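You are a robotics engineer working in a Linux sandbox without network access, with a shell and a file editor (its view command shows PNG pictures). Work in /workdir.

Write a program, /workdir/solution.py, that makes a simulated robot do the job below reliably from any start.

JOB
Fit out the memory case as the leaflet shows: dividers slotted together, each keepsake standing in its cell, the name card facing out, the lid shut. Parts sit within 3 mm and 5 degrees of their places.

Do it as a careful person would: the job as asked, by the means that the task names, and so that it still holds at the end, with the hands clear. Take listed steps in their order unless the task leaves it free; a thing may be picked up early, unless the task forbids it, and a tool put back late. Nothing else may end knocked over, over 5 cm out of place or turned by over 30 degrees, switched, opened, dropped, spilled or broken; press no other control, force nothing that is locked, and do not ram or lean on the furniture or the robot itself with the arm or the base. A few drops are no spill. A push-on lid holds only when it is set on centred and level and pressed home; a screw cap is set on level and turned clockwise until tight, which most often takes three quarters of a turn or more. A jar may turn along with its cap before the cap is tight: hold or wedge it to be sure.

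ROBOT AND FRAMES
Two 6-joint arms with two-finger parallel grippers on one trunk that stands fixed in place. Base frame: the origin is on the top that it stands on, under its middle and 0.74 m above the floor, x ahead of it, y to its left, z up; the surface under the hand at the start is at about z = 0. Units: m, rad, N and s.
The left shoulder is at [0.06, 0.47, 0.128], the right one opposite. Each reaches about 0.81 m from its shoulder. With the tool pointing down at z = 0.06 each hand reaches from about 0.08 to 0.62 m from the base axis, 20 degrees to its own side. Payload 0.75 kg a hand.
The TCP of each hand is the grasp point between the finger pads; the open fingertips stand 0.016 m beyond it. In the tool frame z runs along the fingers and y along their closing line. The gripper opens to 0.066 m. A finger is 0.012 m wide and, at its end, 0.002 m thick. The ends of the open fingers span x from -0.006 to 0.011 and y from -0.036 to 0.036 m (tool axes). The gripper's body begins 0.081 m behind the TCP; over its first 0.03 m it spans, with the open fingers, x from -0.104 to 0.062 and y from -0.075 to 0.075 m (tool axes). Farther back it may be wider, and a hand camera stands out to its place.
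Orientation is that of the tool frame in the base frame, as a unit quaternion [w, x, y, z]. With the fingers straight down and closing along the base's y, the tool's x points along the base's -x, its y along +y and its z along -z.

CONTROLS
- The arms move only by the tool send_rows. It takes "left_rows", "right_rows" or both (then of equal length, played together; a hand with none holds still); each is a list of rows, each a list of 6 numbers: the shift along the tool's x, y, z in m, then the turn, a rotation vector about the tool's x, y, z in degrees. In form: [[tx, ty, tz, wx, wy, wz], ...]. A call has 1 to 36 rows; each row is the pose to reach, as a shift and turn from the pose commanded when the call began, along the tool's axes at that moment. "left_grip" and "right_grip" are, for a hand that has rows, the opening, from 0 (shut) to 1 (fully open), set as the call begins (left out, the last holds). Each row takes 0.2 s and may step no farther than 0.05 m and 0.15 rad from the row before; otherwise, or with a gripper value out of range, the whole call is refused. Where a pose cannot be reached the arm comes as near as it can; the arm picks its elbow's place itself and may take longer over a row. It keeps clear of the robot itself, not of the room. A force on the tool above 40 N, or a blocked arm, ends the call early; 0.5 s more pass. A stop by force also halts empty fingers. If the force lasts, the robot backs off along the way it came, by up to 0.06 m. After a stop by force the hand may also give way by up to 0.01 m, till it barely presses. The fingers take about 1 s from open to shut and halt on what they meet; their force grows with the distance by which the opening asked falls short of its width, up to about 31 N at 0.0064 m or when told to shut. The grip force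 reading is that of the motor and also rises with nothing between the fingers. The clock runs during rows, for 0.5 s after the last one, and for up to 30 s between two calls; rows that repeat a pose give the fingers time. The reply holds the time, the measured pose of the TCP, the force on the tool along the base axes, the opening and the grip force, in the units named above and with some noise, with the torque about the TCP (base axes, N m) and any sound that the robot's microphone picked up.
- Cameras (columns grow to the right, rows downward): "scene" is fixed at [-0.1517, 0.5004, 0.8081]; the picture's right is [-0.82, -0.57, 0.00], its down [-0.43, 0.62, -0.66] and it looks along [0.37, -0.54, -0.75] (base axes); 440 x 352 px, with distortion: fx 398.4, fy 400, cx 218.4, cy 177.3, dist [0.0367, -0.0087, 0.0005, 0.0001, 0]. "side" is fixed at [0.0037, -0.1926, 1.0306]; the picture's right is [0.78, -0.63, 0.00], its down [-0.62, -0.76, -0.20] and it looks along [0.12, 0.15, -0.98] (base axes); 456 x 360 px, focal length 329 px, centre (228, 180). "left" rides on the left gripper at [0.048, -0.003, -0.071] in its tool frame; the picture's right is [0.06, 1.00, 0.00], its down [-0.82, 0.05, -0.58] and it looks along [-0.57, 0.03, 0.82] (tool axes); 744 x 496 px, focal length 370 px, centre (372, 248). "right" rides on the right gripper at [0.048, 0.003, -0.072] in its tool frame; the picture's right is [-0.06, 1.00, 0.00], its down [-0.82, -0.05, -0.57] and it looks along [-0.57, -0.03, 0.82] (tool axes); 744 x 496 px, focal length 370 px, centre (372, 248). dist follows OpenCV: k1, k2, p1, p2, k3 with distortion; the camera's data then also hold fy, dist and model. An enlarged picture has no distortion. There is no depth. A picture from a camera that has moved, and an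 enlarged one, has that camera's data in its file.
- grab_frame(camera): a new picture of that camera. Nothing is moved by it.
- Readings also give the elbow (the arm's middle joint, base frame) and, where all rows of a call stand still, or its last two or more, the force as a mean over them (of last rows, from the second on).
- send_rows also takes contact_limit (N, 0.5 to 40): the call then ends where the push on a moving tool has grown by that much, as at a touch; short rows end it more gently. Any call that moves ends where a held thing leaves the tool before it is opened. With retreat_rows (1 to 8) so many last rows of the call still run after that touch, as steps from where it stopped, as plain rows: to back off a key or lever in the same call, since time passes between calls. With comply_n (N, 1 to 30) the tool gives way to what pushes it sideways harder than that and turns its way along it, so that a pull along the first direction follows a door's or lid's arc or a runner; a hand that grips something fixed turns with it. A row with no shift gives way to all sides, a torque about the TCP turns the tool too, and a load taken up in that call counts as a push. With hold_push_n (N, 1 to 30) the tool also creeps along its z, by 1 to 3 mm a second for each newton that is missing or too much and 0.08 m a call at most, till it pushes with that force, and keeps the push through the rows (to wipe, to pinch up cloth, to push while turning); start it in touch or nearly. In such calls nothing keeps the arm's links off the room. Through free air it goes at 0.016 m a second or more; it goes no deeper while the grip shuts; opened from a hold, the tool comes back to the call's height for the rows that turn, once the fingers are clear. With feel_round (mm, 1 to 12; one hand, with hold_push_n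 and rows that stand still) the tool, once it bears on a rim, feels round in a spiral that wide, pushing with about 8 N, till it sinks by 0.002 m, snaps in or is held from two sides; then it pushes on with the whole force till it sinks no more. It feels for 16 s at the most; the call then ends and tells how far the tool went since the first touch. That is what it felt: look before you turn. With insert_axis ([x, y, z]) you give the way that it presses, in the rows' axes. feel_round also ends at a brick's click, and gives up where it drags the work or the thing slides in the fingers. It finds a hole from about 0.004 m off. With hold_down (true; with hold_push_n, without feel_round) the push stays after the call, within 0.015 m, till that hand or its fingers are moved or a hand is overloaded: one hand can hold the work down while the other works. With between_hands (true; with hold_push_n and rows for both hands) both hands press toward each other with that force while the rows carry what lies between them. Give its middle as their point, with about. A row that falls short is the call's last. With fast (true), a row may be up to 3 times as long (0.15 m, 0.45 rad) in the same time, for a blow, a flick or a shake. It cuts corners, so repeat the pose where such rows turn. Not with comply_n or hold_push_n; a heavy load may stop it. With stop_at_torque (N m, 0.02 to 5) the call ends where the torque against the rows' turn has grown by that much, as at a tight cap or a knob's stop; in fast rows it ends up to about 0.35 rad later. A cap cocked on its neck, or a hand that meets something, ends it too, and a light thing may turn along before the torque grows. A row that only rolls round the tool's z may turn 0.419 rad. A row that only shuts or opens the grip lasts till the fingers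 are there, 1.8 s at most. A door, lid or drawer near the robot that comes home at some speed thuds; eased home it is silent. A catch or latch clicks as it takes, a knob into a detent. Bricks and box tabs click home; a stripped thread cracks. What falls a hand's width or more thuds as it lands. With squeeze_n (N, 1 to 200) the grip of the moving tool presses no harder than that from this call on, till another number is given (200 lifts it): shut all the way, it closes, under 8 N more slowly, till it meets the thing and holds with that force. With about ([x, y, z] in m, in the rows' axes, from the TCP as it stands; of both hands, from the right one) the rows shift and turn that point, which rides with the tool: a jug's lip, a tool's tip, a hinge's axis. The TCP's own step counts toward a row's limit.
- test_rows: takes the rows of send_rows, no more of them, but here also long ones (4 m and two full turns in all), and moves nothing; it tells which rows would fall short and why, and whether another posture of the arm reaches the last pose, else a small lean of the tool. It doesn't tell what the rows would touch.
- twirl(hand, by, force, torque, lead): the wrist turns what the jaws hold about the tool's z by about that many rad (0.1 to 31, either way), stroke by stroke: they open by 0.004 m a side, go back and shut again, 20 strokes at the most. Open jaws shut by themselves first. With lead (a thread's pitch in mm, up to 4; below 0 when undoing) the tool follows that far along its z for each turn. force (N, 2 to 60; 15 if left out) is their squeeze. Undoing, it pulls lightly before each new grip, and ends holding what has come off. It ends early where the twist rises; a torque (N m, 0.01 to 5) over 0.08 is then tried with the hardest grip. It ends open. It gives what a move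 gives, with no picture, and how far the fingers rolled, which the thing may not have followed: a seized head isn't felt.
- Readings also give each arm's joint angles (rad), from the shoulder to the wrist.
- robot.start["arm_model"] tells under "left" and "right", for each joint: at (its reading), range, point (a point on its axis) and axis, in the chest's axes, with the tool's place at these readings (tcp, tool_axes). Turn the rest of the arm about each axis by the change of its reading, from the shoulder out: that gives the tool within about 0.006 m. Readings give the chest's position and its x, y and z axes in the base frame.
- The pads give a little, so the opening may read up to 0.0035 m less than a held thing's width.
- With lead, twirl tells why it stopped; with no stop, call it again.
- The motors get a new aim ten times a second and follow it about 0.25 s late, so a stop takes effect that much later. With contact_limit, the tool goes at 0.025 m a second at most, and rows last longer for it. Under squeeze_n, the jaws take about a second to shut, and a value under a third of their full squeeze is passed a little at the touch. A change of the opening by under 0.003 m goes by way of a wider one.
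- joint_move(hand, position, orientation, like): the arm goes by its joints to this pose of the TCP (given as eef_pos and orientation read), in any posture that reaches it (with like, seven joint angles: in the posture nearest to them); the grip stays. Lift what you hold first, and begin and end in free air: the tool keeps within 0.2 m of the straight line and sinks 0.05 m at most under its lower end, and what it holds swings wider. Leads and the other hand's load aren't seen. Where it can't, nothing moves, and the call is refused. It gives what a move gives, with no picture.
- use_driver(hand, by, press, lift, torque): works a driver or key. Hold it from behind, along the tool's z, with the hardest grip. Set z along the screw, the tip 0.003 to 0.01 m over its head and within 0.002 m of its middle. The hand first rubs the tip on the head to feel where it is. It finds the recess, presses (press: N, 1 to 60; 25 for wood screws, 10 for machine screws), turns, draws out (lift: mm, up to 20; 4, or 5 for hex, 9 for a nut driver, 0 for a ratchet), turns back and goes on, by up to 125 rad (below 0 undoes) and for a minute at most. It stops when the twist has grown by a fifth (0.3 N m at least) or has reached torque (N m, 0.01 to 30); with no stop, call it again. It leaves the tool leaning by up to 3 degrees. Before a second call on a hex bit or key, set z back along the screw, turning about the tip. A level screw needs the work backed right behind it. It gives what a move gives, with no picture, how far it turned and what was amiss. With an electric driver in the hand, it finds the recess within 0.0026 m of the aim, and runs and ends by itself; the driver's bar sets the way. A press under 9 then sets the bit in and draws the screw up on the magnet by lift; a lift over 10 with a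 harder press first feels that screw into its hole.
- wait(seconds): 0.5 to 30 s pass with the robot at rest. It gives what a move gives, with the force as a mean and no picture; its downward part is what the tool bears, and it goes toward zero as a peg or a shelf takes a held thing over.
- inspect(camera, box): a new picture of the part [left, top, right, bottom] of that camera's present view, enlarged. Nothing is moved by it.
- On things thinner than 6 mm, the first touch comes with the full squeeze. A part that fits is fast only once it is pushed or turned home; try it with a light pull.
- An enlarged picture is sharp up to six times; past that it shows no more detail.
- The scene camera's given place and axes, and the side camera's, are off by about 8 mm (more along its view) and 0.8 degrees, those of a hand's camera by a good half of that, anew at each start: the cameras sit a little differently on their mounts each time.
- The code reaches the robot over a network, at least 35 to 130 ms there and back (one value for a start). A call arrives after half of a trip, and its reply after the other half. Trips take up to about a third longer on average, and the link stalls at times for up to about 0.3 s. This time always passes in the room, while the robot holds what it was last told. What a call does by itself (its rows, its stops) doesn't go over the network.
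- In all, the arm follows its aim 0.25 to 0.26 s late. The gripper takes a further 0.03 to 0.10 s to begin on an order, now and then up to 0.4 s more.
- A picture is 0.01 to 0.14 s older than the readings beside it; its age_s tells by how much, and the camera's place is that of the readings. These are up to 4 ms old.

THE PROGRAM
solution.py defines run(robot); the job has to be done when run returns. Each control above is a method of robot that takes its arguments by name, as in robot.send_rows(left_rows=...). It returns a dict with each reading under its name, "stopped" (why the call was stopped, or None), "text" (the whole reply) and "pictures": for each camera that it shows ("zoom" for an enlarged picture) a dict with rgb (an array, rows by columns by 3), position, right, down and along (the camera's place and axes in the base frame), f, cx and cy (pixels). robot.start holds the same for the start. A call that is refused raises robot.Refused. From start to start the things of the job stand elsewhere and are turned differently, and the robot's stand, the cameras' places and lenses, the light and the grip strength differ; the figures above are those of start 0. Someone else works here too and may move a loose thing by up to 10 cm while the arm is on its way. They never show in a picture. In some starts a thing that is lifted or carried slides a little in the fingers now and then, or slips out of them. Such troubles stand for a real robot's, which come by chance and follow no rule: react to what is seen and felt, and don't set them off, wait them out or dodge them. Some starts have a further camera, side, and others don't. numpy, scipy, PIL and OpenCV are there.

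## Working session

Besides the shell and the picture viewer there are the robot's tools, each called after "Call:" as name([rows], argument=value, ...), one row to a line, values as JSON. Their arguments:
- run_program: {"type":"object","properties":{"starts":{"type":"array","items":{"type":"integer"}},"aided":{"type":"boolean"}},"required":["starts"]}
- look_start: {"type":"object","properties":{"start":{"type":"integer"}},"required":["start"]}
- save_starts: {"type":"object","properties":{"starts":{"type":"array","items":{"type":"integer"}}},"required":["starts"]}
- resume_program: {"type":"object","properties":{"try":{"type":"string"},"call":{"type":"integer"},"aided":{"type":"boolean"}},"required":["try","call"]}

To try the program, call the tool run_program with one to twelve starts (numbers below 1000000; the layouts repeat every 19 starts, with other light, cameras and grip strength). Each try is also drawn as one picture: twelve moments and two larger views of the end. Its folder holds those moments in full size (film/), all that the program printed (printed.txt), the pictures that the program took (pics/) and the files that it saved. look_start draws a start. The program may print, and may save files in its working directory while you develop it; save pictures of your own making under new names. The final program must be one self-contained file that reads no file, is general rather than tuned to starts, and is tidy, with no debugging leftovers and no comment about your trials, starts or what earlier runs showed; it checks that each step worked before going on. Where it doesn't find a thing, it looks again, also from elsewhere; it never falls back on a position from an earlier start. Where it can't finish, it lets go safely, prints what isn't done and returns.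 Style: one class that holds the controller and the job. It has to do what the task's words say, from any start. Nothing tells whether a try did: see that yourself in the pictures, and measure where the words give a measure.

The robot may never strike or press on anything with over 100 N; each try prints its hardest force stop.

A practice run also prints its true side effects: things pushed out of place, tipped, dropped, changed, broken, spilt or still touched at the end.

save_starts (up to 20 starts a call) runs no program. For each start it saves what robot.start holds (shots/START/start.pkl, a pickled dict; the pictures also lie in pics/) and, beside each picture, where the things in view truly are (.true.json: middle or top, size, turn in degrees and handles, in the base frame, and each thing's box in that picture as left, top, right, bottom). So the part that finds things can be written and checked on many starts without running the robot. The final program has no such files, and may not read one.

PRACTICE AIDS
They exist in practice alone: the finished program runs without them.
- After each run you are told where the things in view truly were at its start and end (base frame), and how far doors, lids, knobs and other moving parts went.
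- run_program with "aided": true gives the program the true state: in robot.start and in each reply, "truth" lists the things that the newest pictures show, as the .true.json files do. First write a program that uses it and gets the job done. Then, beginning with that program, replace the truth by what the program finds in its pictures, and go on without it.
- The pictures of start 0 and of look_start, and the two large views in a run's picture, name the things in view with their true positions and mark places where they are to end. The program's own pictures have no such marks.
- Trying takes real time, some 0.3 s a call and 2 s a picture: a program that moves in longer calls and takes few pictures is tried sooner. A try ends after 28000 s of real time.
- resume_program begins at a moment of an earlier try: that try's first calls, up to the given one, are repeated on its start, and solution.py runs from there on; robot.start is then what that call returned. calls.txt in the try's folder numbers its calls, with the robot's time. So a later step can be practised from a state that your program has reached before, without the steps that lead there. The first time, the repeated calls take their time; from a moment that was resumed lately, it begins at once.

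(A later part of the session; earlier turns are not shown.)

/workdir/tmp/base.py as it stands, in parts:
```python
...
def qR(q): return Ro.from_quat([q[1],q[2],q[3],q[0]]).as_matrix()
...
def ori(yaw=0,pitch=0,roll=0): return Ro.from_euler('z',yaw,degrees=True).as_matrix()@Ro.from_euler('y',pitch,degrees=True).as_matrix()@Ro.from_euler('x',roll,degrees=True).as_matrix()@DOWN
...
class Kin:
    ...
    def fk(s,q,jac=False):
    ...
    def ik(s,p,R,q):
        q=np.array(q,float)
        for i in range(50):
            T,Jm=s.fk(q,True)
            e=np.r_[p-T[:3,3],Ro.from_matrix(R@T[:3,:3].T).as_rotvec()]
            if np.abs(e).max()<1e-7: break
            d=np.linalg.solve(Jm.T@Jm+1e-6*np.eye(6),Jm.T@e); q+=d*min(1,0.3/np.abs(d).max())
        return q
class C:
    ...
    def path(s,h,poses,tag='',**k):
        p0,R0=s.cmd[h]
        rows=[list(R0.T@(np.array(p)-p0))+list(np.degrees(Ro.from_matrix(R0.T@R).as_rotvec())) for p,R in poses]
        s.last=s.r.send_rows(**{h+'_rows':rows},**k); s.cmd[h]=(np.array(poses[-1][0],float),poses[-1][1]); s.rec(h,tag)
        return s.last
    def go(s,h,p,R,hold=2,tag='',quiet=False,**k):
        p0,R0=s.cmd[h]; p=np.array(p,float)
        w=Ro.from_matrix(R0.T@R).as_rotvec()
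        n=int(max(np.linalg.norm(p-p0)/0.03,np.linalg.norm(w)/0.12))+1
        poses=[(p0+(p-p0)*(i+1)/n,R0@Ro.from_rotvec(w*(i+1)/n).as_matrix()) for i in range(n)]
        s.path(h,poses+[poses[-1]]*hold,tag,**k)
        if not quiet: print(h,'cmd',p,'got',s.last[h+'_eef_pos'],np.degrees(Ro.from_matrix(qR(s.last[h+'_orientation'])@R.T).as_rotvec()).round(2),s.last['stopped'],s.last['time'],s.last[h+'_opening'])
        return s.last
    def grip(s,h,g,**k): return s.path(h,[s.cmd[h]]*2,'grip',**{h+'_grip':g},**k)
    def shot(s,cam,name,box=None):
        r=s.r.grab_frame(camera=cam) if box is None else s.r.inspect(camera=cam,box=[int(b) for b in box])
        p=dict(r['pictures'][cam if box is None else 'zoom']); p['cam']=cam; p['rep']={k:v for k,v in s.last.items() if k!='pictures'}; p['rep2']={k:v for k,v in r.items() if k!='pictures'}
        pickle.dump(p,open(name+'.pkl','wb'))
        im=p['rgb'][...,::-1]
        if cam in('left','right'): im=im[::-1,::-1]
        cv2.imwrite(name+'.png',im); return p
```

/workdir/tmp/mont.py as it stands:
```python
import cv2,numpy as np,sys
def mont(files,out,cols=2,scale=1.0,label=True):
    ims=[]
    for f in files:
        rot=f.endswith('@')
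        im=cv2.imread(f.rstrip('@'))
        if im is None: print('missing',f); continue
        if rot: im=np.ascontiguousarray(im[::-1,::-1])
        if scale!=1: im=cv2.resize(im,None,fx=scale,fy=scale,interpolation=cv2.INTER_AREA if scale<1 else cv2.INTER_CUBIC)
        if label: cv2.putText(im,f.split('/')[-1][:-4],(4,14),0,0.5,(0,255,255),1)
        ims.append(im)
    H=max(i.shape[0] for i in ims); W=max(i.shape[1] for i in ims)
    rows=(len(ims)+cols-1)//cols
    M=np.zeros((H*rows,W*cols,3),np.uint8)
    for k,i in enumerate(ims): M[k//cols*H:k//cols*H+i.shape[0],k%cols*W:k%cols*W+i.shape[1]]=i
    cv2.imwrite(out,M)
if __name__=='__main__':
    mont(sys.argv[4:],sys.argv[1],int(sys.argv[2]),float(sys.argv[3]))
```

Call:
run_program(starts=[0,1])

```text
start 0: the program ran to its end; ended at 92 s after 73 calls; force stops 0; side effects: none; picture: runs/005_start0/film.png
truly, at the start (base frame, m): long divider middle [0.185, 0.245, 0.021], turned -90.0 degrees; short divider middle [0.185, -0.245, 0.021], turned -90.0 degrees; long divider middle [0.232, 0.245, 0.021], turned -90.0 degrees; short divider middle [0.232, -0.245, 0.021], turned -90.0 degrees; model lighthouse middle [0.137, -0.149, 0.018], turned 13.0 degrees; little sand jar middle [0.265, -0.319, 0.022], turned 72.0 degrees; sea urchin shell middle [0.402, 0.091, 0.017], turned -29.0 degrees; pocket compass middle [0.384, -0.34, 0.013], turned 33.0 degrees; beach pebble middle [0.138, 0.045, 0.012], turned 6.0 degrees; model buoy middle [0.163, -0.35, 0.021], turned 86.0 degrees; kite string reel middle [0.324, -0.279, 0.019], turned 2.0 degrees; larch cone middle [0.238, -0.383, 0.022], turned -100.0 degrees; green-topped film tub middle [0.064, 0.143, 0.015], turned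 -105.0 degrees; glazed lid middle [0.358, 0.25, 0.021], turned -90.0 degrees; seaside name card middle [0.285, -0.21, 0.022], turned -90.0 degrees; memory case middle [0.262, -0.015, 0.028], turned -90.0 degrees
truly, at the end (base frame, m): long divider middle [0.185, 0.245, 0.021], turned -90.0 degrees; short divider middle [0.185, -0.245, 0.021], turned -90.0 degrees; long divider middle [0.232, 0.245, 0.021], turned -90.0 degrees; short divider middle [0.232, -0.245, 0.021], turned -90.0 degrees; model lighthouse middle [0.137, -0.149, 0.018], turned 13.0 degrees; little sand jar middle [0.265, -0.319, 0.022], turned 72.0 degrees; sea urchin shell middle [0.402, 0.091, 0.017], turned -29.0 degrees; pocket compass middle [0.384, -0.34, 0.013], turned 33.0 degrees; beach pebble middle [0.138, 0.045, 0.012], turned 6.0 degrees; model buoy middle [0.163, -0.35, 0.021], turned 86.0 degrees; kite string reel middle [0.324, -0.279, 0.019], turned 2.0 degrees; larch cone middle [0.238, -0.383, 0.022], turned -100.0 degrees; green-topped film tub middle [0.064, 0.143, 0.015], turned -105.0 degrees; glazed lid middle [0.358, 0.25, 0.021], turned -90.0 degrees; seaside name card middle [0.285, -0.21, 0.022], turned -90.0 degrees; memory case middle [0.262, -0.015, 0.028], turned -90.0 degrees
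left cmd [0.25 0.3  0.2 ] got [0.2507, 0.2992, 0.2021] [-0.23  0.11  0.23] None 2.4 0.066
right cmd [ 0.265 -0.03   0.11 ] got [0.2644, -0.0331, 0.1111] [-0.34 -0.11  0.34] None 4.6 0.066
time: 92.4
left_eef_pos: [0.2496, 0.301, 0.2015]
left_orientation: [-0.001, -0.002, 1.0, -0.003]
left_ft_force: [-0.6, 0.5, 0.1]
left_ft_torque: [-0.01, 0.03, -0.01]
left_opening: 0.066
left_grasp_force: 0.0
left_joint angles: [0.723, -0.344, 0.0, 2.012, 0.007, 1.47, 0.724]
left_elbow: [0.0261, 0.5, 0.431]
right_eef_pos: [0.2651, -0.0299, 0.1088]
right_orientation: [0.001, -0.001, 1.0, -0.004]
right_ft_force: [-0.4, -1.9, -0.4]
right_ft_torque: [-0.06, 0.08, 0.0]
right_opening: 0.066
right_grasp_force: 0.0
right_joint angles: [1.136, 0.483, 0.0, 1.279, -0.005, 1.384, 1.134]
right_elbow: [0.141, -0.2961, 0.366]
right joints allow a turn about the tool's z of: [1.92, -4.189]
chest position: [0.0002, 0.0001, 0.128]
chest axes: [[1.0, 0.0, 0.0], [0.0, 1.0, 0.0], [0.0, 0.0, 1.0]]
dict_keys(['stopped', 'text', 'time', 'left_eef_pos', 'left_orientation', 'left_ft_force', 'left_ft_torque', 'left_opening', 'left_grasp_force', 'left_joint angles', 'left_elbow', 'right_eef_pos', 'right_orientation', 'right_ft_force', 'right_ft_torque', 'right_opening', 'right_grasp_force', 'right_joint angles', 'right_elbow', "right joints allow a turn about the tool's z of", 'chest position', 'chest axes', 'pictures'])

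start 1: the program ran to its end; ended at 95 s after 73 calls; force stops 0; side effects: none; picture: runs/005_start1/film.png
truly, at the start (base frame, m): long divider middle [0.185, 0.245, 0.021], turned -90.0 degrees; short divider middle [0.185, -0.245, 0.021], turned -90.0 degrees; long divider middle [0.232, 0.245, 0.021], turned -90.0 degrees; short divider middle [0.232, -0.245, 0.021], turned -90.0 degrees; model lighthouse middle [0.287, -0.309, 0.022], turned -104.0 degrees; little sand jar middle [0.045, -0.159, 0.016], turned 151.0 degrees; sea urchin shell middle [0.339, -0.173, 0.017], turned 20.0 degrees; pocket compass middle [0.439, -0.18, 0.013], turned -63.0 degrees; beach pebble middle [0.412, -0.056, 0.016], turned -110.0 degrees; model buoy middle [0.448, -0.247, 0.021], turned -68.0 degrees; kite string reel middle [0.341, -0.245, 0.019], turned 14.0 degrees; larch cone middle [0.421, -0.342, 0.022], turned -21.0 degrees; green-topped film tub middle [0.09, 0.063, 0.015], turned -133.0 degrees; glazed lid middle [0.358, 0.25, 0.021], turned -90.0 degrees; seaside name card middle [0.285, -0.21, 0.022], turned -90.0 degrees; memory case middle [0.262, -0.015, 0.028], turned -90.0 degrees
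truly, at the end (base frame, m): long divider middle [0.185, 0.245, 0.021], turned -90.0 degrees; short divider middle [0.185, -0.245, 0.021], turned -90.0 degrees; long divider middle [0.232, 0.245, 0.021], turned -90.0 degrees; short divider middle [0.232, -0.245, 0.021], turned -90.0 degrees; model lighthouse middle [0.287, -0.309, 0.022], turned -104.0 degrees; little sand jar middle [0.045, -0.159, 0.016], turned 151.0 degrees; sea urchin shell middle [0.339, -0.173, 0.017], turned 20.0 degrees; pocket compass middle [0.439, -0.18, 0.013], turned -63.0 degrees; beach pebble middle [0.412, -0.056, 0.016], turned -110.0 degrees; model buoy middle [0.448, -0.247, 0.021], turned -68.0 degrees; kite string reel middle [0.341, -0.245, 0.019], turned 14.0 degrees; larch cone middle [0.421, -0.342, 0.022], turned -21.0 degrees; green-topped film tub middle [0.09, 0.063, 0.015], turned -133.0 degrees; glazed lid middle [0.358, 0.25, 0.021], turned -90.0 degrees; seaside name card middle [0.285, -0.21, 0.022], turned -90.0 degrees; memory case middle [0.262, -0.015, 0.028], turned -90.0 degrees
left cmd [0.25 0.3  0.2 ] got [0.2484, 0.2981, 0.2021] [-0.69 -0.46 -0.11] None 2.8 0.066
right cmd [ 0.265 -0.03   0.11 ] got [0.2642, -0.0338, 0.1064] [-0.69  0.11 -0.11] None 5.8 0.066
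time: 95.1
left_eef_pos: [0.2476, 0.3004, 0.2011]
left_orientation: [0.002, -0.001, 1.0, -0.006]
left_ft_force: [-0.6, -0.8, 0.3]
left_ft_torque: [0.0, 0.0, -0.01]
left_opening: 0.066
left_grasp_force: 0.1
left_joint angles: [0.73, -0.353, 0.0, 2.021, 0.007, 1.463, 0.728]
left_elbow: [0.024, 0.5019, 0.4299]
right_eef_pos: [0.2685, -0.0307, 0.1063]
right_orientation: [0.002, -0.002, 1.0, -0.006]
right_ft_force: [2.2, 4.7, 1.7]
right_ft_torque: [-0.13, -0.01, 0.02]
right_opening: 0.066
right_grasp_force: 0.1
right_joint angles: [1.131, 0.49, 0.0, 1.276, -0.009, 1.384, 1.129]
right_elbow: [0.1429, -0.295, 0.3648]
right joints allow a turn about the tool's z of: [1.92, -4.189]
chest position: [-0.0001, -0.0001, 0.1281]
chest axes: [[1.0, 0.0, 0.0], [0.0, 1.0, 0.0], [0.0, 0.0, 1.0]]
dict_keys(['stopped', 'text', 'time', 'left_eef_pos', 'left_orientation', 'left_ft_force', 'left_ft_torque', 'left_opening', 'left_grasp_force', 'left_joint angles', 'left_elbow', 'right_eef_pos', 'right_orientation', 'right_ft_force', 'right_ft_torque', 'right_opening', 'right_grasp_force', 'right_joint angles', 'right_elbow', "right joints allow a turn about the tool's z of", 'chest position', 'chest axes', 'pictures'])
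```

```bash
cd /workdir; ls -la --time-style=full-iso runs/005_start?/start.pkl runs/005_start?/log.pkl; cat > tmp/an1.py <<'E'
import sys; sys.path.insert(0,'tmp')
from base import *
for run in sys.argv[1:]:
    st=pickle.load(open(run+'/start.pkl','rb')); log=pickle.load(open(run+'/log.pkl','rb'))
    h='right';K=Kin(st,h); q0=None
    for i,l in enumerate(log):
        if l['h']!=h: continue
        r=l['rep']; qm=np.array(r[h+'_joint angles'])[J]
        qc=K.ik(*l['cmd'],qm); qr=K.ik(np.array(r[h+'_eef_pos']),qR(r[h+'_orientation']),qm)
        if q0 is None: q0=qc
        f=lambda v,n=1:' '.join(f'{x:6.{n}f}' for x in v)
        print(f"{l['tag']:6s}{r['time']:5.1f} cmd",f((qc-q0)*1000,0),'| err',f((qm-qc)*1000),'| dp',f((r[h+'_eef_pos']-l['cmd'][0])*1000),'| F',f(r[h+'_ft_force']))
E
python3 tmp/an1.py runs/005_start0
```

```text
-rw-r--r-- 1 agent agent  146899 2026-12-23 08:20:51.073491076 +0000 runs/005_start0/log.pkl
-rw-r--r-- 1 agent agent 3176425 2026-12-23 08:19:25.532125811 +0000 runs/005_start0/start.pkl
-rw-r--r-- 1 agent agent  146976 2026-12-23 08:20:53.831298217 +0000 runs/005_start1/log.pkl
-rw-r--r-- 1 agent agent 3176435 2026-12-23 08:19:26.406069641 +0000 runs/005_start1/start.pkl
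        4.6 cmd      0      0      0      0      0      0 | err   -0.9   -6.5    7.3   -3.8    5.1   -5.0 | dp   -0.6   -3.1    1.1 | F   -3.4   -8.2   -1.2
all     5.6 cmd      3      2      3      5      5      5 | err   -3.9   -8.5    4.3   -8.8   -2.9    1.0 | dp    2.4   -1.9    2.6 | F   -1.7   -3.4    0.5
all     6.6 cmd      6      4      6     10     10     10 | err   -4.9   -3.5    1.3   -7.8    6.1   -3.0 | dp    2.9   -3.1    1.6 | F   -3.7   -8.5   -1.3
all     7.6 cmd      9      6      9     15     15     15 | err   -3.9   -5.5   -1.7   -3.8    2.1   -4.0 | dp    2.6   -1.3    2.9 | F   -1.6   -5.2   -0.4
all     8.6 cmd     12      8     12     20     20     20 | err   -3.9   -7.5   -4.7   -8.8   -2.9   -4.0 | dp    3.9    0.2    4.3 | F    1.4    2.2    1.8
all     9.6 cmd     15     10     15     25     25     25 | err   -6.9   -7.5   -5.7   -8.8   -3.9   -7.0 | dp    5.1    0.4    5.4 | F    1.1    0.8    2.0
all    10.5 cmd     18     12     18     30     30     30 | err   -4.9   -2.5   -8.7   -6.8    1.1   -5.0 | dp    3.9    0.5    3.6 | F    0.9    0.2    2.5
all    11.5 cmd     15     10     15     25     25     25 | err   -1.9    1.5   -5.7   -6.8    6.1   -0.0 | dp    1.5   -0.8    1.0 | F   -1.6   -5.4    0.1
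all    12.5 cmd     12      8     12     20     20     20 | err    1.1    3.5   -2.7   -1.8    8.1    5.0 | dp   -0.7   -0.4   -0.5 | F   -1.1   -3.1   -0.2
all    13.5 cmd      9      6      9     15     15     15 | err    4.1    5.5   -1.7    0.2    6.1    1.0 | dp   -3.0   -0.2   -2.6 | F   -2.4   -4.7   -1.9
all    14.4 cmd      6      4      6     10     10     10 | err    6.1    7.5    0.3   -1.8    2.1    4.0 | dp   -2.3    0.3   -3.4 | F   -1.2   -0.2   -1.1
all    15.4 cmd      3      2      3      5      5      5 | err    5.1    9.5   -0.7   -0.8    7.1    6.0 | dp   -3.3   -0.4   -4.4 | F   -3.5   -4.9   -2.1
all    16.4 cmd     -0     -0      0      0     -0     -0 | err    6.1   11.5   -0.7   -0.8    9.1    7.0 | dp   -3.6   -0.8   -5.4 | F   -2.2   -4.0   -2.0
all    17.4 cmd     -3     -2     -3     -5     -5     -5 | err    8.1   13.5   -3.7   -7.8    3.1    9.0 | dp   -2.4    0.7   -5.6 | F   -0.7    0.0   -1.8
all    18.3 cmd     -6     -4     -6    -10    -10    -10 | err    7.1   15.5   -1.7   -7.8    6.1    7.0 | dp   -2.8   -0.1   -6.5 | F   -2.0   -2.0   -3.4
all    19.3 cmd     -9     -6     -9    -15    -15    -15 | err    8.1   17.5   -4.7   -4.8   11.1    8.0 | dp   -3.4   -0.3   -7.3 | F   -2.1   -2.0   -2.3
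all    20.3 cmd    -12     -8    -12    -20    -20    -20 | err    4.1   19.5   -1.7   -1.8    2.1    5.0 | dp   -2.0    0.0   -8.8 | F    1.8    5.1   -2.9
all    21.3 cmd    -15    -10    -15    -25    -25    -25 | err    6.1   21.5    1.3   -5.8    6.1    8.0 | dp   -3.0   -0.5  -10.6 | F    0.0    0.3   -2.6
all    22.2 cmd    -18    -12    -18    -30    -30    -30 | err    5.1   21.5   -0.7   -0.8    7.1    6.0 | dp   -3.3   -0.3  -10.7 | F    0.5   -0.1   -5.1
all    23.2 cmd    -15    -10    -15    -25    -25    -25 | err    2.1   19.5   -3.7   -5.8    7.1    1.0 | dp   -0.8   -0.8   -8.6 | F   -0.9   -2.3   -3.8
all    24.2 cmd    -12     -8    -12    -20    -20    -20 | err   -0.9   17.5   -6.7   -3.8    4.1   -4.0 | dp    0.8    0.0   -6.3 | F    1.0    3.4   -0.8
all    25.2 cmd     -9     -6     -9    -15    -15    -15 | err   -3.9   15.5   -9.7   -8.8   -0.9   -0.0 | dp    3.8    0.5   -4.3 | F    4.6    8.7    2.0
all    26.1 cmd     -6     -4     -6    -10    -10    -10 | err   -6.9   11.5  -10.7   -4.8   -0.9   -5.0 | dp    4.8    0.3   -2.9 | F    4.4    7.2    1.6
all    27.1 cmd     -3     -2     -3     -5     -5     -5 | err   -4.9    9.5  -11.7   -9.8   10.1   -3.0 | dp    3.9   -1.1   -1.6 | F   -0.9   -2.4   -1.5
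all    28.1 cmd      0     -0      0     -0     -0      0 | err   -3.9    7.5  -14.7   -5.8    5.1   -5.0 | dp    3.9    0.7    0.3 | F    2.2    4.5    1.8
wait   30.7 cmd      0     -0      0      0     -0      0 | err   -3.9    7.5  -13.7   -5.8    5.1   -5.0 | dp    3.6    0.7    0.1 | F    1.3    4.7    0.8
wait   33.2 cmd      0     -0      0      0     -0      0 | err   -3.9    7.5  -13.7   -5.8    5.1   -3.0 | dp    3.3    0.7   -0.2 | F    1.4    2.7    2.4
wait   35.8 cmd      0     -0      0     -0     -0      0 | err   -1.9    7.5  -11.7   -5.8    5.1   -3.0 | dp    3.1    0.7   -0.4 | F    2.1    2.3    0.3
xyz    36.8 cmd     -6      5     -8     -0      3     -6 | err    3.7    2.9   -4.0   -5.8    2.1    2.6 | dp    0.0    0.7   -0.4 | F   -1.9   -2.0   -1.0
xyz    37.8 cmd    -11      9    -15     -0      6    -11 | err    7.3   -1.8    1.7   -5.8   -0.9    4.1 | dp   -2.7    0.7   -0.3 | F   -3.1   -3.0   -0.6
xyz    38.7 cmd    -17     14    -23     -0      9    -17 | err    7.8   -6.6    8.6   -5.8   -2.1    4.7 | dp   -3.1   -0.4    0.4 | F   -4.4   -9.2   -1.8
xyz    39.7 cmd    -11      9    -15     -0      6    -11 | err    2.3   -1.8    0.7   -5.8    1.1   -0.9 | dp   -0.1   -0.5    0.4 | F   -0.2   -1.5   -0.5
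xyz    40.7 cmd     -6      5     -8     -0      3     -6 | err   -3.3    2.9   -7.0   -5.8    4.1   -4.4 | dp    2.9   -0.5    0.4 | F    1.8    2.9    1.4
xyz    41.6 cmd      0     -0      0      0     -0      0 | err   -7.9    7.5   -7.7   -5.8    0.1   -7.0 | dp    5.3   -0.2   -1.2 | F    3.1    5.8    1.5
xyz    42.6 cmd      6     -5      7      0     -3      6 | err   -4.5   12.0   -8.2   -5.8    1.1   -5.6 | dp    3.8    0.3   -3.2 | F    4.5    7.5    0.7
xyz    43.6 cmd     11     -9     15      0     -6     11 | err   -6.2   16.5  -12.5   -5.8    2.0   -5.3 | dp    4.3    0.5   -4.2 | F    4.7    7.8    0.6
xyz    44.6 cmd     17    -13     22      0     -9     17 | err   -4.8   18.9   -8.7   -5.8    1.8   -3.9 | dp    4.0    0.0   -6.9 | F    4.8   10.5    0.8
xyz    45.6 cmd     11     -9     15      0     -6     11 | err    0.8   14.5   -1.5   -5.8   -1.0    1.7 | dp    0.8   -0.1   -6.7 | F    0.3    1.0   -2.1
xyz    46.5 cmd      6     -5      7      0     -3      6 | err    6.5   10.0    1.8   -5.8   -0.9    3.4 | dp   -2.2   -0.4   -5.9 | F   -2.5   -4.0   -2.1
xyz    47.5 cmd     -0     -0      0      0     -0     -0 | err    6.1    5.5    4.3   -5.8    0.1    4.0 | dp   -2.5   -0.2   -4.2 | F   -2.7   -5.6   -3.2
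xyz    48.5 cmd      3     10    -16     -0      6      3 | err    3.5   -4.4    2.7   -5.8   -1.3    1.4 | dp   -1.2   -0.4    0.8 | F   -5.1   -9.8   -1.3
xyz    49.5 cmd      5     20    -33     -0     13      5 | err    1.0   -3.4    4.3   -5.8   -0.9   -1.2 | dp   -0.3   -1.0    0.7 | F   -4.4   -9.7   -2.0
xyz    50.5 cmd      8     30    -50     -0     20      8 | err   -1.6   -3.6    1.2   -5.8   -0.7   -3.7 | dp    1.1   -1.1    0.5 | F   -3.8  -10.5   -2.1
xyz    51.4 cmd      5     20    -33     -0     13      5 | err    1.0    6.6  -13.7   -5.8    4.1   -1.2 | dp    1.3    2.2    0.4 | F    2.2    5.7    1.0
xyz    52.4 cmd      3     10    -16     -0      6      3 | err    3.5   16.6  -14.3   -5.8    3.7    1.4 | dp    0.1    2.5   -4.2 | F    2.7    8.0    0.8
xyz    53.4 cmd     -0     -0      0      0     -0     -0 | err    6.1   19.5  -11.7   -5.8    2.1    4.0 | dp   -1.1    2.5   -6.6 | F    4.4   11.5    0.1
xyz    54.4 cmd     -3    -10     16      0     -6     -3 | err    7.7   22.3  -13.8   -5.8    1.4    4.6 | dp   -1.4    3.2   -7.4 | F    4.2   10.8    1.2
xyz    55.3 cmd     -5    -19     32      0    -12     -5 | err    6.4   22.0  -11.6   -5.8    0.6    4.3 | dp   -0.9    2.7   -7.1 | F    3.1   11.0    0.1
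xyz    56.3 cmd     -8    -29     48      0    -19     -8 | err    7.1   19.6   -8.3   -5.8   -0.3    3.0 | dp   -1.5    2.5   -7.0 | F    3.2   10.2   -0.2
xyz    57.3 cmd     -5    -19     32      0    -12     -5 | err    4.4   10.0    7.4   -5.8   -1.4    0.3 | dp   -1.7   -1.0   -6.5 | F   -2.1   -2.7   -3.3
xyz    58.3 cmd     -3    -10     16      0     -6     -3 | err    1.7    0.3    5.2   -5.8   -0.6   -2.4 | dp   -0.3   -1.3   -1.5 | F   -3.0   -6.3   -2.6
xyz    59.2 cmd     -0      0     -0     -0      0     -0 | err   -0.9   -6.5    6.3   -5.8   -1.9   -5.0 | dp    0.7   -2.0    1.0 | F   -3.8  -10.8   -2.0
xyz    60.2 cmd     -0     -2     -7     -0      9      0 | err   -0.9   -2.4    4.1   -5.8    0.3   -3.0 | dp    0.9   -1.8    0.4 | F   -3.3   -8.5   -1.3
xyz    61.2 cmd     -0     -4    -14     -0     18      0 | err   -0.9   -0.5    4.0   -5.8   -0.6   -3.0 | dp    0.9   -1.8   -0.9 | F   -3.9   -7.0   -1.8
xyz    62.2 cmd     -0     -6    -21     -0     27      0 | err   -0.9    1.4    7.1   -5.8   -2.5   -3.0 | dp    0.7   -1.8   -2.4 | F   -3.3   -7.1   -2.1
xyz    63.1 cmd     -0     -4    -14     -0     18      0 | err   -0.9   -0.5    0.0   -5.8    1.4   -3.0 | dp    1.1   -0.9    0.4 | F   -0.7   -0.8    0.0
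xyz    64.1 cmd     -0     -2     -7     -0      9      0 | err   -0.9   -2.4   -6.9   -5.8    1.3   -3.0 | dp    1.8    0.9    3.4 | F    0.3    0.9    1.6
xyz    65.1 cmd     -0     -0      0     -0     -0     -0 | err   -0.9   -4.5  -11.7   -5.8    3.1   -3.0 | dp    2.3    1.4    5.6 | F    1.4    2.5    1.4
xyz    66.1 cmd      0      2      7      0     -9     -0 | err   -0.9   -4.7  -13.3   -5.8    3.9   -3.0 | dp    2.2    1.6    6.3 | F    0.9    0.7    3.0
xyz    67.0 cmd      0      4     13      0    -18     -0 | err   -0.9   -3.9  -15.8   -5.8    5.7   -3.0 | dp    2.4    2.0    6.4 | F    0.6    1.7    2.7
xyz    68.0 cmd      0      7     20      0    -26     -0 | err   -0.9   -4.2  -12.2   -5.8    3.4   -3.0 | dp    2.1    1.3    5.0 | F    1.4    2.2    3.2
xyz    69.0 cmd      0      4     13      0    -18     -0 | err   -0.9    0.1   -5.8   -5.8   -1.3   -3.0 | dp    1.8    0.7    1.9 | F   -0.1   -0.6    0.1
xyz    70.0 cmd      0      2      7      0     -9     -0 | err   -0.9    2.3    0.7   -5.8   -3.1   -3.0 | dp    1.1   -0.3   -1.1 | F   -1.9   -3.3   -1.2
xyz    70.9 cmd     -0     -0      0      0     -0     -0 | err   -0.9    4.5    2.3   -5.8    0.1   -3.0 | dp    0.6   -1.3   -2.9 | F   -3.6   -7.0   -2.6
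away   72.1 cmd     30     30     30     30     30     30 | err   -5.9   -8.5   -4.7   -6.8   -1.9   -3.0 | dp    4.3   -0.1    4.8 | F   -0.9   -3.6    0.6
dither 76.3 cmd     -0     -0      0      0     -0     -0 | err    1.1   18.5  -13.7   -3.8    9.1    2.0 | dp    0.7    0.9   -4.6 | F    2.6    6.7   -1.1
away   77.5 cmd    -30    -30    -30    -30    -30    -30 | err    5.1   23.5   -4.7   -0.8    9.1    6.0 | dp   -3.0    0.4  -11.1 | F   -0.5   -0.5   -3.4
dither 81.7 cmd     -0     -0      0      0     -0     -0 | err    1.1   11.5   -0.7   -7.8    2.1    6.0 | dp    0.2   -0.7   -5.2 | F    1.7    2.4   -1.2
away   82.9 cmd     30     30     30     30     30     30 | err   -3.9    0.5  -20.7   -6.8    8.1   -2.0 | dp    4.0    2.1    5.6 | F    1.0    0.0    2.5
dither 87.0 cmd     -0     -0      0      0     -0     -0 | err    1.1   11.5   -7.7   -3.8    3.1   -0.0 | dp    0.0    1.1   -2.9 | F    2.9    6.6    0.7
away   88.2 cmd    -30    -30    -30    -30    -30    -30 | err    5.1   16.5    4.3   -3.8    9.1    4.0 | dp   -3.1   -1.9   -9.2 | F   -1.3   -0.6   -3.6
dither 92.4 cmd      0     -0      0      0     -0      0 | err    1.1    5.5   -6.7   -5.8    5.1   -0.0 | dp    0.1    0.1   -1.2 | F   -0.4   -1.9   -0.4
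```

```bash
cd /workdir; cat > tmp/an2.py <<'E'
import sys; sys.path.insert(0,'tmp')
from base import *
for run in sys.argv[1:]:
    st=pickle.load(open(run+'/start.pkl','rb')); log=pickle.load(open(run+'/log.pkl','rb'))
    h='right';K=Kin(st,h); E=[];Ta=[]
    for i,l in enumerate(log):
        if l['h']!=h: continue
        r=l['rep']; qm=np.array(r[h+'_joint angles'])[J]
        qc=K.ik(*l['cmd'],qm); qr=K.ik(np.array(r[h+'_eef_pos']),qR(r[h+'_orientation']),qm)
        T,Jm=K.fk(qr,True); tau=Jm.T@np.r_[r[h+'_ft_force'],r[h+'_ft_torque']]
        E.append(qr-qc); Ta.append(tau)
        f=lambda v,n=1:' '.join(f'{x:6.{n}f}' for x in v)
        if i<27 and run.endswith('1'): print(f"{l['tag']:6s}",'err',f((qr-qc)*1000),'| qm-qr',f((qm-qr)*1000),'| tau',f(tau,2))
    E=np.array(E);Ta=np.array(Ta)
    for j in range(6):
        p=np.polyfit(E[:,j],Ta[:,j],1); print(j,p,np.std(np.polyval(p,E[:,j])-Ta[:,j]),'err range',np.percentile(E[:,j]*1000,[5,50,95]),'tau',np.percentile(Ta[:,j],[5,50,95]))
E
python3 tmp/an2.py runs/005_start0 runs/005_start1
```

```text
0 [34.9201  0.0137] 0.23198356948615853 err range [-5.7267  0.2448  7.7027] tau [-0.3549  0.0382  0.4784]
1 [26.3774  0.1238] 0.903420563644654 err range [-8.1684  6.3815 19.9923] tau [-1.1827  0.3292  1.7037]
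2 [225.5622   0.9198] 1.100528850889281 err range [-13.0652  -2.8616   6.6953] tau [-2.9209  0.6364  3.0663]
3 [20.8278  0.1118] 0.14457847150119296 err range [-8.5339 -5.7436 -1.2721] tau [-0.2429 -0.0165  0.2632]
4 [-1.5941  0.07  ] 1.1802281039701445 err range [-3.4359  1.87    9.3858] tau [-2.0362  0.1807  1.9829]
5 [12.6559 -0.016 ] 0.04213416446187481 err range [-5.2317 -0.5421  7.6622] tau [-0.1054 -0.0384  0.0978]
       err   -0.5   -2.6   16.5   -3.3   -2.2    2.2 | qm-qr   -0.0   -1.4   -0.1   -0.4   -0.2    0.4 | tau  -0.13   1.22   3.44  -0.02   2.18  -0.08
all    err   -1.8   -2.4   11.4   -9.0   -1.0   -1.1 | qm-qr    0.3   -0.6    1.0    0.3   -1.4    0.7 | tau   0.41   0.93   2.99   0.08   1.88  -0.11
all    err   -1.3   -3.8    8.5  -12.9   -4.0   -2.8 | qm-qr    0.8   -1.2    0.9   -0.8   -1.4    0.4 | tau   0.05  -0.25   0.77  -0.05   0.78  -0.06
all    err   -2.1   -0.7    4.0  -11.9   -1.2    3.3 | qm-qr   -0.4   -1.4    2.5   -0.9   -0.2    0.3 | tau  -0.32   0.71   2.01  -0.24   1.22  -0.10
all    err   -4.6   -0.6    1.7   -9.1    3.2   -0.7 | qm-qr   -0.9   -1.4    1.7    0.3    0.4   -0.7 | tau  -0.29   0.18   2.07  -0.21   1.50  -0.05
all    err   -1.6    1.8   -2.8  -14.2    6.0    0.4 | qm-qr   -0.9   -1.8    1.2    0.5   -0.4    0.2 | tau  -0.50   0.15   1.68  -0.32   1.23  -0.10
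all    err   -4.2    3.0   -6.8  -10.2    9.1    4.2 | qm-qr   -0.3   -2.0    2.2    0.5   -1.5    0.4 | tau  -0.21   0.19   1.86  -0.21   1.34  -0.11
all    err   -1.0    2.8    0.5   -9.3    6.0    4.0 | qm-qr   -0.5    0.2   -2.0   -0.4    1.6   -0.4 | tau  -0.54   0.03   0.86  -0.18   0.77  -0.03
all    err    2.3    6.6    0.5  -10.2    5.2    6.4 | qm-qr   -0.8   -1.7    0.9   -0.6    0.4   -0.8 | tau  -0.26   0.20   0.55   0.01   0.35   0.11
all    err    5.3    8.6    3.1  -10.8    8.2   10.5 | qm-qr   -0.8   -1.6    1.3    0.1    0.4    0.1 | tau   0.30   1.11   2.64   0.15   1.67   0.08
all    err    5.9    9.7    7.2  -10.1    2.4    9.9 | qm-qr    0.6   -0.7   -1.8   -0.6    3.2    0.7 | tau  -0.18   1.60   2.40   0.02   1.21   0.05
all    err    6.2   11.4    6.8  -11.0    4.2    7.4 | qm-qr   -0.7   -0.5   -0.3    2.3    0.4   -0.8 | tau   0.72   0.94   0.99   0.25   0.39   0.04
all    err    6.5   14.0    3.3   -7.3    8.0    9.9 | qm-qr    0.0   -1.0    1.1   -2.4    0.6   -0.3 | tau  -0.11   1.61   2.33   0.07   1.04   0.07
all    err    5.2   16.0    5.2   -8.2    2.7   11.9 | qm-qr   -0.7   -1.0    0.3    0.5    1.9   -0.3 | tau  -0.10   1.59   1.62   0.07   0.51   0.07
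all    err    5.4   17.4    1.5   -4.6    3.2    2.3 | qm-qr    0.1   -0.4   -0.1   -2.2   -0.6    1.3 | tau  -0.27   0.96   0.02  -0.04  -0.39   0.07
all    err    4.1   18.8   -0.9   -6.0    8.9    4.2 | qm-qr   -0.6    0.2    0.3   -0.7    0.7   -0.6 | tau  -0.05   1.93   2.46   0.11   1.03   0.09
all    err    4.9   20.6    2.6   -3.9    5.6    7.7 | qm-qr   -0.4    0.4   -0.2    0.2    2.0   -0.1 | tau   0.35   1.30   1.10   0.28   0.33   0.09
all    err    4.4   23.3    1.3   -3.6    5.3   10.1 | qm-qr    0.1   -2.3    1.2   -0.1    0.3   -1.5 | tau   0.21   1.47   0.97   0.19   0.10   0.06
all    err    6.7   23.8   -0.4  -10.4    8.4    6.7 | qm-qr   -1.2   -0.8   -0.2    1.7    0.2   -0.1 | tau  -0.40   1.81   1.23   0.02   0.15   0.11
all    err    3.5   22.8   -5.0  -13.6    0.4    1.2 | qm-qr   -1.0   -1.8    1.4   -0.1   -0.8    0.4 | tau  -0.12  -0.09  -2.60  -0.15  -2.01   0.02
all    err   -0.2   19.4   -6.4   -8.5    2.3   -0.7 | qm-qr   -0.3   -0.4   -0.1   -2.2    1.3    1.3 | tau   0.40   0.41  -0.84   0.03  -0.93  -0.10
all    err   -1.7   18.1  -10.6  -15.4    1.4   -1.8 | qm-qr    0.2   -1.1    1.1   -0.3   -0.9   -1.6 | tau   0.18  -0.35  -1.77  -0.05  -1.37  -0.11
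all    err   -2.0   14.6   -9.9  -10.3    1.4    1.9 | qm-qr    0.5    0.4   -0.6   -1.4    1.2    0.7 | tau   0.26  -1.06  -2.47  -0.07  -1.50  -0.10
all    err   -2.8   12.6  -11.5   -7.0    1.0   -2.5 | qm-qr    0.2    0.3   -0.1   -0.7   -0.4    1.1 | tau  -0.37  -0.75  -2.10  -0.26  -1.34  -0.06
all    err    0.1   10.9   -9.2  -12.7    1.3   -1.4 | qm-qr   -0.6    0.0   -0.4   -0.0    1.3    1.0 | tau   0.01  -0.91  -2.43  -0.09  -1.62  -0.11
wait   err    1.0   10.8   -8.3  -13.5    2.3   -0.5 | qm-qr    0.5   -0.8    0.7    0.8    0.3    0.1 | tau  -0.42  -0.59  -1.81  -0.23  -1.24  -0.08
0 [28.4269 -0.0691] 0.2687445337917826 err range [-3.8044  0.1967  6.7114] tau [-0.4733 -0.0581  0.4058]
1 [16.391   0.1681] 0.9720170388193518 err range [-2.5416  9.6139 24.8702] tau [-1.2269  0.4202  1.8387]
2 [241.3955   0.8348] 1.0098188104414603 err range [-14.0069  -0.614    8.6981] tau [-3.0672  0.8686  3.3151]
3 [17.9645  0.1491] 0.14284174798174729 err range [-14.2797 -11.2639  -5.3732] tau [-0.2766 -0.0512  0.2103]
4 [-53.1043   0.3606] 1.337791136477101 err range [-1.6777  3.4281  8.7182] tau [-2.3108  0.2328  2.1551]
5 [12.6165 -0.0303] 0.051872675640194786 err range [-4.1122  0.6843  9.8943] tau [-0.1088 -0.0245  0.1047]
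```

```bash
cd /workdir; cp tmp/base.py solution.py; cat >> solution.py <<'E'
def run(robot):
    c=C(robot)
    c.go('left',[0.25,0.33,0.2],ori(0,0))
    n=0
    def view(h,p,R):
        nonlocal n
        c.go(h,p,R,quiet=True); c.shot(h,f'v{n:02d}'); n+=1
    h='right'
    for p,R in [([0.30,-0.03,0.25],ori(0,30)),([0.25,-0.03,0.16],ori(0,20)),([0.22,-0.03,0.12],ori(0,0)),([0.265,-0.05,0.09],ori(0,0)),([0.265,-0.05,0.09],ori(45,0)),
                ([0.265,-0.03,0.09],ori(90,0)),([0.24,-0.03,0.14],ori(90,15)),([0.265,-0.03,0.09],ori(0,0)),([0.265,-0.03,0.09],ori(-45,0)),([0.265,-0.03,0.09],ori(-90,0)),([0.265,-0.1,0.14],ori(-90,15)),
                ([0.232,-0.245,0.09],ori(-90,0)),([0.232,-0.245,0.09],ori(0,0)),([0.20,-0.245,0.09],ori(0,10)),([0.232,-0.245,0.09],ori(90,0)),([0.185,-0.245,0.09],ori(90,0)),([0.285,-0.21,0.09],ori(90,0)),([0.30,-0.30,0.25],ori(0,25))]:
        view(h,p,R)
    c.go(h,[0.50,-0.45,0.15],ori(0,0))
    for g in [1,0.8,0.6,0.4,0.2,0.07,0]:
        c.grip(h,g); c.grip(h,g); c.shot(h,f'gr{int(g*100):03d}'); print(g,c.last[h+'_opening'],c.last[h+'_grasp_force'])
    c.grip(h,1)
    c.go(h,[0.3,-0.35,0.2],ori(0,0))
    h='left'
    for p,R in [([0.30,0.25,0.25],ori(0,25)),([0.22,0.245,0.10],ori(0,10)),([0.232,0.245,0.09],ori(-90,0)),([0.185,0.245,0.09],ori(-90,0)),([0.232,0.245,0.09],ori(0,0)),([0.232,0.245,0.09],ori(90,0)),([0.358,0.25,0.09],ori(0,0)),([0.358,0.25,0.09],ori(-90,0)),
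                ([0.265,0.0,0.1],ori(-90,0)),([0.265,0.0,0.1],ori(0,0)),([0.265,0.0,0.1],ori(90,0))]:
        view(h,p,R)
    c.go(h,[0.265,0.0,0.1],ori(0,0))
    c.go(h,[0.40,0.5,0.15],ori(0,0))
    for g in [1,0.8,0.6,0.4,0.2,0.07,0]:
        c.grip(h,g); c.grip(h,g); c.shot(h,f'gl{int(g*100):03d}'); print(g,c.last[h+'_opening'],c.last[h+'_grasp_force'])
    c.grip(h,1)
    c.go('left',[0.28,0.12,0.20],ori(-90,-45))
    c.go('right',[0.28,-0.13,0.20],ori(0,0))
    c.shot('left','side_a')
    c.go('right',[0.28,-0.13,0.20],ori(90,0))
    c.shot('left','side_b')
    c.grip('right',0.07); c.grip('right',0.07)
    c.shot('left','side_c')
    c.shot('left','side_d',[250,150,500,316])
    c.go('right',[0.28,-0.13,0.20],ori(0,0))
    c.shot('left','side_e',[250,150,500,316])
E
```

```text
(no output)
```

Call:
run_program(starts=[0,2])

```text
start 0: the program ran to its end; ended at 147 s after 118 calls; force stops 0; side effects: none; picture: runs/006_start0/film.png
truly, at the start (base frame, m): long divider middle [0.185, 0.245, 0.021], turned -90.0 degrees; short divider middle [0.185, -0.245, 0.021], turned -90.0 degrees; long divider middle [0.232, 0.245, 0.021], turned -90.0 degrees; short divider middle [0.232, -0.245, 0.021], turned -90.0 degrees; model lighthouse middle [0.137, -0.149, 0.018], turned 13.0 degrees; little sand jar middle [0.265, -0.319, 0.022], turned 72.0 degrees; sea urchin shell middle [0.402, 0.091, 0.017], turned -29.0 degrees; pocket compass middle [0.384, -0.34, 0.013], turned 33.0 degrees; beach pebble middle [0.138, 0.045, 0.012], turned 6.0 degrees; model buoy middle [0.163, -0.35, 0.021], turned 86.0 degrees; kite string reel middle [0.324, -0.279, 0.019], turned 2.0 degrees; larch cone middle [0.238, -0.383, 0.022], turned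 -100.0 degrees; green-topped film tub middle [0.064, 0.143, 0.015], turned -105.0 degrees; glazed lid middle [0.358, 0.25, 0.021], turned -90.0 degrees; seaside name card middle [0.285, -0.21, 0.022], turned -90.0 degrees; memory case middle [0.262, -0.015, 0.028], turned -90.0 degrees
truly, at the end (base frame, m): long divider middle [0.185, 0.245, 0.021], turned -90.0 degrees; short divider middle [0.185, -0.245, 0.021], turned -90.0 degrees; long divider middle [0.232, 0.245, 0.021], turned -90.0 degrees; short divider middle [0.232, -0.245, 0.021], turned -90.0 degrees; model lighthouse middle [0.137, -0.149, 0.018], turned 13.0 degrees; little sand jar middle [0.265, -0.319, 0.022], turned 72.0 degrees; sea urchin shell middle [0.402, 0.091, 0.017], turned -29.0 degrees; pocket compass middle [0.384, -0.34, 0.013], turned 33.0 degrees; beach pebble middle [0.138, 0.045, 0.012], turned 6.0 degrees; model buoy middle [0.163, -0.35, 0.021], turned 86.0 degrees; kite string reel middle [0.324, -0.279, 0.019], turned 2.0 degrees; larch cone middle [0.238, -0.383, 0.022], turned -100.0 degrees; green-topped film tub middle [0.064, 0.143, 0.015], turned -105.0 degrees; glazed lid middle [0.358, 0.25, 0.021], turned -90.0 degrees; seaside name card middle [0.285, -0.21, 0.022], turned -90.0 degrees; memory case middle [0.262, -0.015, 0.028], turned -90.0 degrees
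left cmd [0.25 0.33 0.2 ] got [0.2509, 0.3304, 0.2015] [-0.46 -0.11  0.23] None 2.6 0.066
right cmd [ 0.5  -0.45  0.15] got [0.5122, -0.4791, 0.1675] [ 1.03 -6.77 -0.23] None 48.2 0.066
1 0.066 0.0
0.8 0.053 0.0
0.6 0.04 0.0
0.4 0.026 0.1
0.2 0.013 0.0
0.07 0.004 0.1
0 0.0 24.3
right cmd [ 0.3  -0.35  0.2 ] got [0.3127, -0.3827, 0.1937] [ 0.8  -7.68  0.11] None 67.9 0.066
left cmd [0.265 0.    0.1  ] got [0.2664, -0.0001, 0.0997] [ 0.23 -0.34  0.23] None 107.4 0.066
left cmd [0.4  0.5  0.15] got [0.3964, 0.4969, 0.1458] [-1.15  0.46  0.11] None 112.0 0.066
1 0.066 0.0
0.8 0.053 0.0
0.6 0.04 0.0
0.4 0.026 0.2
0.2 0.013 0.0
0.07 0.004 0.0
0 0.0 24.2
left cmd [0.28 0.12 0.2 ] got [0.2766, 0.1236, 0.2] [0.25 0.16 0.37] None 133.5 0.066
right cmd [ 0.28 -0.13  0.2 ] got [0.2916, -0.166, 0.1914] [ 0.   -7.68  0.23] None 136.1 0.066
right cmd [ 0.28 -0.13  0.2 ] got [0.292, -0.1648, 0.1918] [-0.16 -7.78 -0.73] None 140.0 0.066
right cmd [ 0.28 -0.13  0.2 ] got [0.2923, -0.1634, 0.1913] [-0.23 -7.91  0.11] None 146.9 0.0046

start 2: the program ran to its end; ended at 145 s after 118 calls; force stops 0; side effects: none; picture: runs/006_start2/film.png
truly, at the start (base frame, m): long divider middle [0.235, 0.245, 0.021], turned -90.0 degrees; short divider middle [0.235, -0.245, 0.021], turned -90.0 degrees; long divider middle [0.282, 0.245, 0.021], turned -90.0 degrees; short divider middle [0.282, -0.245, 0.021], turned -90.0 degrees; model lighthouse middle [0.191, -0.27, 0.019], turned 134.0 degrees; little sand jar middle [0.597, -0.3, 0.016], turned 28.0 degrees; sea urchin shell middle [0.434, 0.089, 0.017], turned 77.0 degrees; pocket compass middle [0.43, -0.246, 0.013], turned -149.0 degrees; beach pebble middle [0.162, 0.005, 0.01], turned -119.0 degrees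; model buoy middle [0.346, -0.286, 0.021], turned 89.0 degrees; kite string reel middle [0.318, -0.343, 0.019], turned -117.0 degrees; larch cone middle [0.499, 0.075, 0.022], turned -73.0 degrees; green-topped film tub middle [0.485, -0.084, 0.021], turned -43.0 degrees; glazed lid middle [0.408, 0.25, 0.021], turned -90.0 degrees; seaside name card middle [0.335, -0.21, 0.022], turned -90.0 degrees; memory case middle [0.312, -0.015, 0.028], turned -90.0 degrees
truly, at the end (base frame, m): long divider middle [0.235, 0.245, 0.021], turned -90.0 degrees; short divider middle [0.235, -0.245, 0.021], turned -90.0 degrees; long divider middle [0.282, 0.245, 0.021], turned -90.0 degrees; short divider middle [0.282, -0.245, 0.021], turned -90.0 degrees; model lighthouse middle [0.191, -0.27, 0.019], turned 134.0 degrees; little sand jar middle [0.597, -0.3, 0.016], turned 28.0 degrees; sea urchin shell middle [0.434, 0.089, 0.017], turned 77.0 degrees; pocket compass middle [0.43, -0.246, 0.013], turned -149.0 degrees; beach pebble middle [0.162, 0.005, 0.01], turned -119.0 degrees; model buoy middle [0.346, -0.286, 0.021], turned 89.0 degrees; kite string reel middle [0.318, -0.343, 0.019], turned -117.0 degrees; larch cone middle [0.499, 0.075, 0.022], turned -73.0 degrees; green-topped film tub middle [0.485, -0.084, 0.021], turned -43.0 degrees; glazed lid middle [0.378, 0.257, 0.021], turned -90.0 degrees; seaside name card middle [0.335, -0.21, 0.022], turned -90.0 degrees; memory case middle [0.312, -0.015, 0.028], turned -90.0 degrees
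left cmd [0.25 0.33 0.2 ] got [0.2498, 0.3296, 0.199] [-0.34 -0.23  0.  ] None 2.6 0.066
right cmd [ 0.5  -0.45  0.15] got [0.5123, -0.4789, 0.1658] [ 0.8  -6.31  0.  ] None 47.4 0.066
1 0.066 0.2
0.8 0.053 0.0
0.6 0.04 0.1
0.4 0.026 0.0
0.2 0.013 0.1
0.07 0.004 0.0
0 0.0 21.4
right cmd [ 0.3  -0.35  0.2 ] got [0.3112, -0.3821, 0.1947] [ 0.69 -7.22  0.11] None 67.1 0.0658
left cmd [0.265 0.    0.1  ] got [0.2665, 0.0002, 0.101] [ 0.11 -0.34  0.34] None 106.4 0.066
left cmd [0.4  0.5  0.15] got [0.3956, 0.4975, 0.1469] [-1.15  0.11  0.11] None 111.0 0.066
1 0.066 0.1
0.8 0.053 0.1
0.6 0.04 0.0
0.4 0.026 0.1
0.2 0.013 0.0
0.07 0.004 0.0
0 0.0 21.3
left cmd [0.28 0.12 0.2 ] got [0.2786, 0.1233, 0.2001] [0.03 0.11 0.04] None 131.9 0.066
right cmd [ 0.28 -0.13  0.2 ] got [0.2872, -0.1665, 0.192] [-0.23 -7.11  0.11] None 134.5 0.0658
right cmd [ 0.28 -0.13  0.2 ] got [0.2889, -0.1632, 0.1913] [-0.24 -7.05  0.  ] None 138.4 0.0658
right cmd [ 0.28 -0.13  0.2 ] got [0.2887, -0.1625, 0.1916] [-0.23 -7.11  0.34] None 145.2 0.006
```

```bash
cd /workdir; cat > tmp/an3.py <<'E'
import sys; sys.path.insert(0,'tmp')
from base import *
run=sys.argv[1]
log=pickle.load(open(run+'/log.pkl','rb'))
for l in log[:22]:
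    h=l['h'];r=l['rep']
    extra=[x for x in r['text'].split('\n') if not x.startswith(('left_','right_','chest','time')) and 'allow' not in x]
    print(h,l['cmd'][0],((r[h+'_eef_pos']-l['cmd'][0])*1000).round(1),np.degrees(Ro.from_matrix(qR(r[h+'_orientation'])@l['cmd'][1].T).as_rotvec()).round(1),np.array(r[h+'_joint angles'])[J],r['stopped'],extra)
E
python3 tmp/an3.py runs/006_start0; R=runs/006_start0; python3 tmp/mont.py tmp/a.png 3 0.8 $R/side_{a,b,c,d,e}.png $R/gr{100,060,040,007}.png
```

```text
left [0.25 0.33 0.2 ] [0.9 0.4 1.5] [-0.5 -0.1  0.2] [ 0.627 -0.405  2.063  0.007  1.478  0.628] None []
right [ 0.3  -0.03  0.25] [  8.6 -33.8  -4.2] [-0.2 -8.2 -0.3] [0.899 0.721 0.449 0.365 2.185 1.084] None ['right hand out of reach, approached as far as the arm can: row 4 (row 4: joint 5 at its end (1 is at the shoulder); short by 0.008 m and 0.035 rad)']
right [ 0.25 -0.03  0.16] [ 19.6 -32.2 -17.9] [-0.7 -7.4  0.1] [1.018 0.45  1.239 0.18  1.581 1.007] None []
right [ 0.22 -0.03  0.12] [ 24.6 -32.3 -21.1] [-1.  -7.7  0.1] [ 1.204  0.339  1.553 -0.138  1.222  1.246] None []
right [ 0.265 -0.05   0.09 ] [ 26.6 -30.1  -4.2] [ 0.3 -8.3 -0.1] [ 1.089  0.349  1.585 -0.136  1.141  1.143] None []
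right [ 0.265 -0.05   0.09 ] [ 26.5 -29.9  -5.8] [ 0.3 -8.2  0.1] [ 1.089  0.349  1.588 -0.136  1.136  0.356] None []
right [ 0.265 -0.03   0.09 ] [ 28.3 -34.9  -9.6] [-0.4 -7.9 -0.4] [ 1.101  0.407  1.51  -0.136  1.175 -0.414] None []
right [ 0.24 -0.03  0.14] [ 20.6 -34.7 -13.8] [-0.1 -7.8  0.1] [ 1.208  0.489  1.241 -0.218  1.614 -0.335] None []
right [ 0.265 -0.03   0.09 ] [ 24.1 -30.8 -15.5] [-0.8 -7.6  0.7] [ 1.114  0.424  1.501 -0.134  1.173  1.148] None []
right [ 0.265 -0.03   0.09 ] [ 25.1 -30.9 -15.2] [-0.8 -7.6  0.7] [ 1.112  0.424  1.503 -0.134  1.171  1.932] None []
right [ 0.265 -0.03   0.09 ] [ 25.6 -32.1 -14.9] [-0.9 -7.7  0.4] [ 1.11   0.424  1.501 -0.138  1.175  2.724] None []
right [ 0.265 -0.1    0.14 ] [ 18.8 -29.9 -13.3] [-0.4 -7.8  0.4] [0.972 0.037 1.899 0.045 0.922 2.494] None []
right [ 0.232 -0.245  0.09 ] [ 26.4 -28.5 -13.4] [ 0.2 -7.9  0.2] [ 0.852 -0.176  2.307 -0.124  0.922  2.489] None []
right [ 0.232 -0.245  0.09 ] [ 26.8 -30.4 -14. ] [ 0.2 -7.7  0.1] [ 0.845 -0.18   2.313 -0.122  0.92   0.913] None []
right [ 0.2   -0.245  0.09 ] [ 28.1 -31.  -16.3] [ 0.5 -8.4  0.1] [ 0.836 -0.178  2.313  0.031  1.019  0.819] None []
right [ 0.232 -0.245  0.09 ] [ 26.7 -30.5 -14.5] [ 0.2 -7.6 -0.1] [ 0.846 -0.176  2.311 -0.124  0.922 -0.654] None []
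right [ 0.185 -0.245  0.09 ] [ 31.1 -32.2 -19.1] [ 0.1 -7.9 -0.1] [ 0.983 -0.258  2.41  -0.143  0.918 -0.506] None []
right [ 0.285 -0.21   0.09 ] [ 21.8 -32.6  -7.8] [-0.  -7.8  0.2] [ 0.801 -0.012  2.101 -0.117  0.962 -0.71 ] None []
right [ 0.3  -0.3   0.25] [  4.9 -30.4 -12.7] [ 0.  -6.9  0.6] [ 0.428 -0.073  1.658  0.131  1.845  0.435] None []
right [ 0.5  -0.45  0.15] [ 12.2 -29.1  17.5] [ 1.  -6.8 -0.2] [-0.03   0.25   1.45   0.021  1.326 -0.03 ] None []
right [ 0.5  -0.45  0.15] [ 12.4 -29.1  17.6] [ 1.  -6.8 -0.2] [-0.03   0.25   1.45   0.021  1.326 -0.03 ] None []
right [ 0.5  -0.45  0.15] [ 12.5 -29.2  17.7] [ 1.  -6.9 -0.2] [-0.03   0.25   1.449  0.021  1.326 -0.03 ] None []
```

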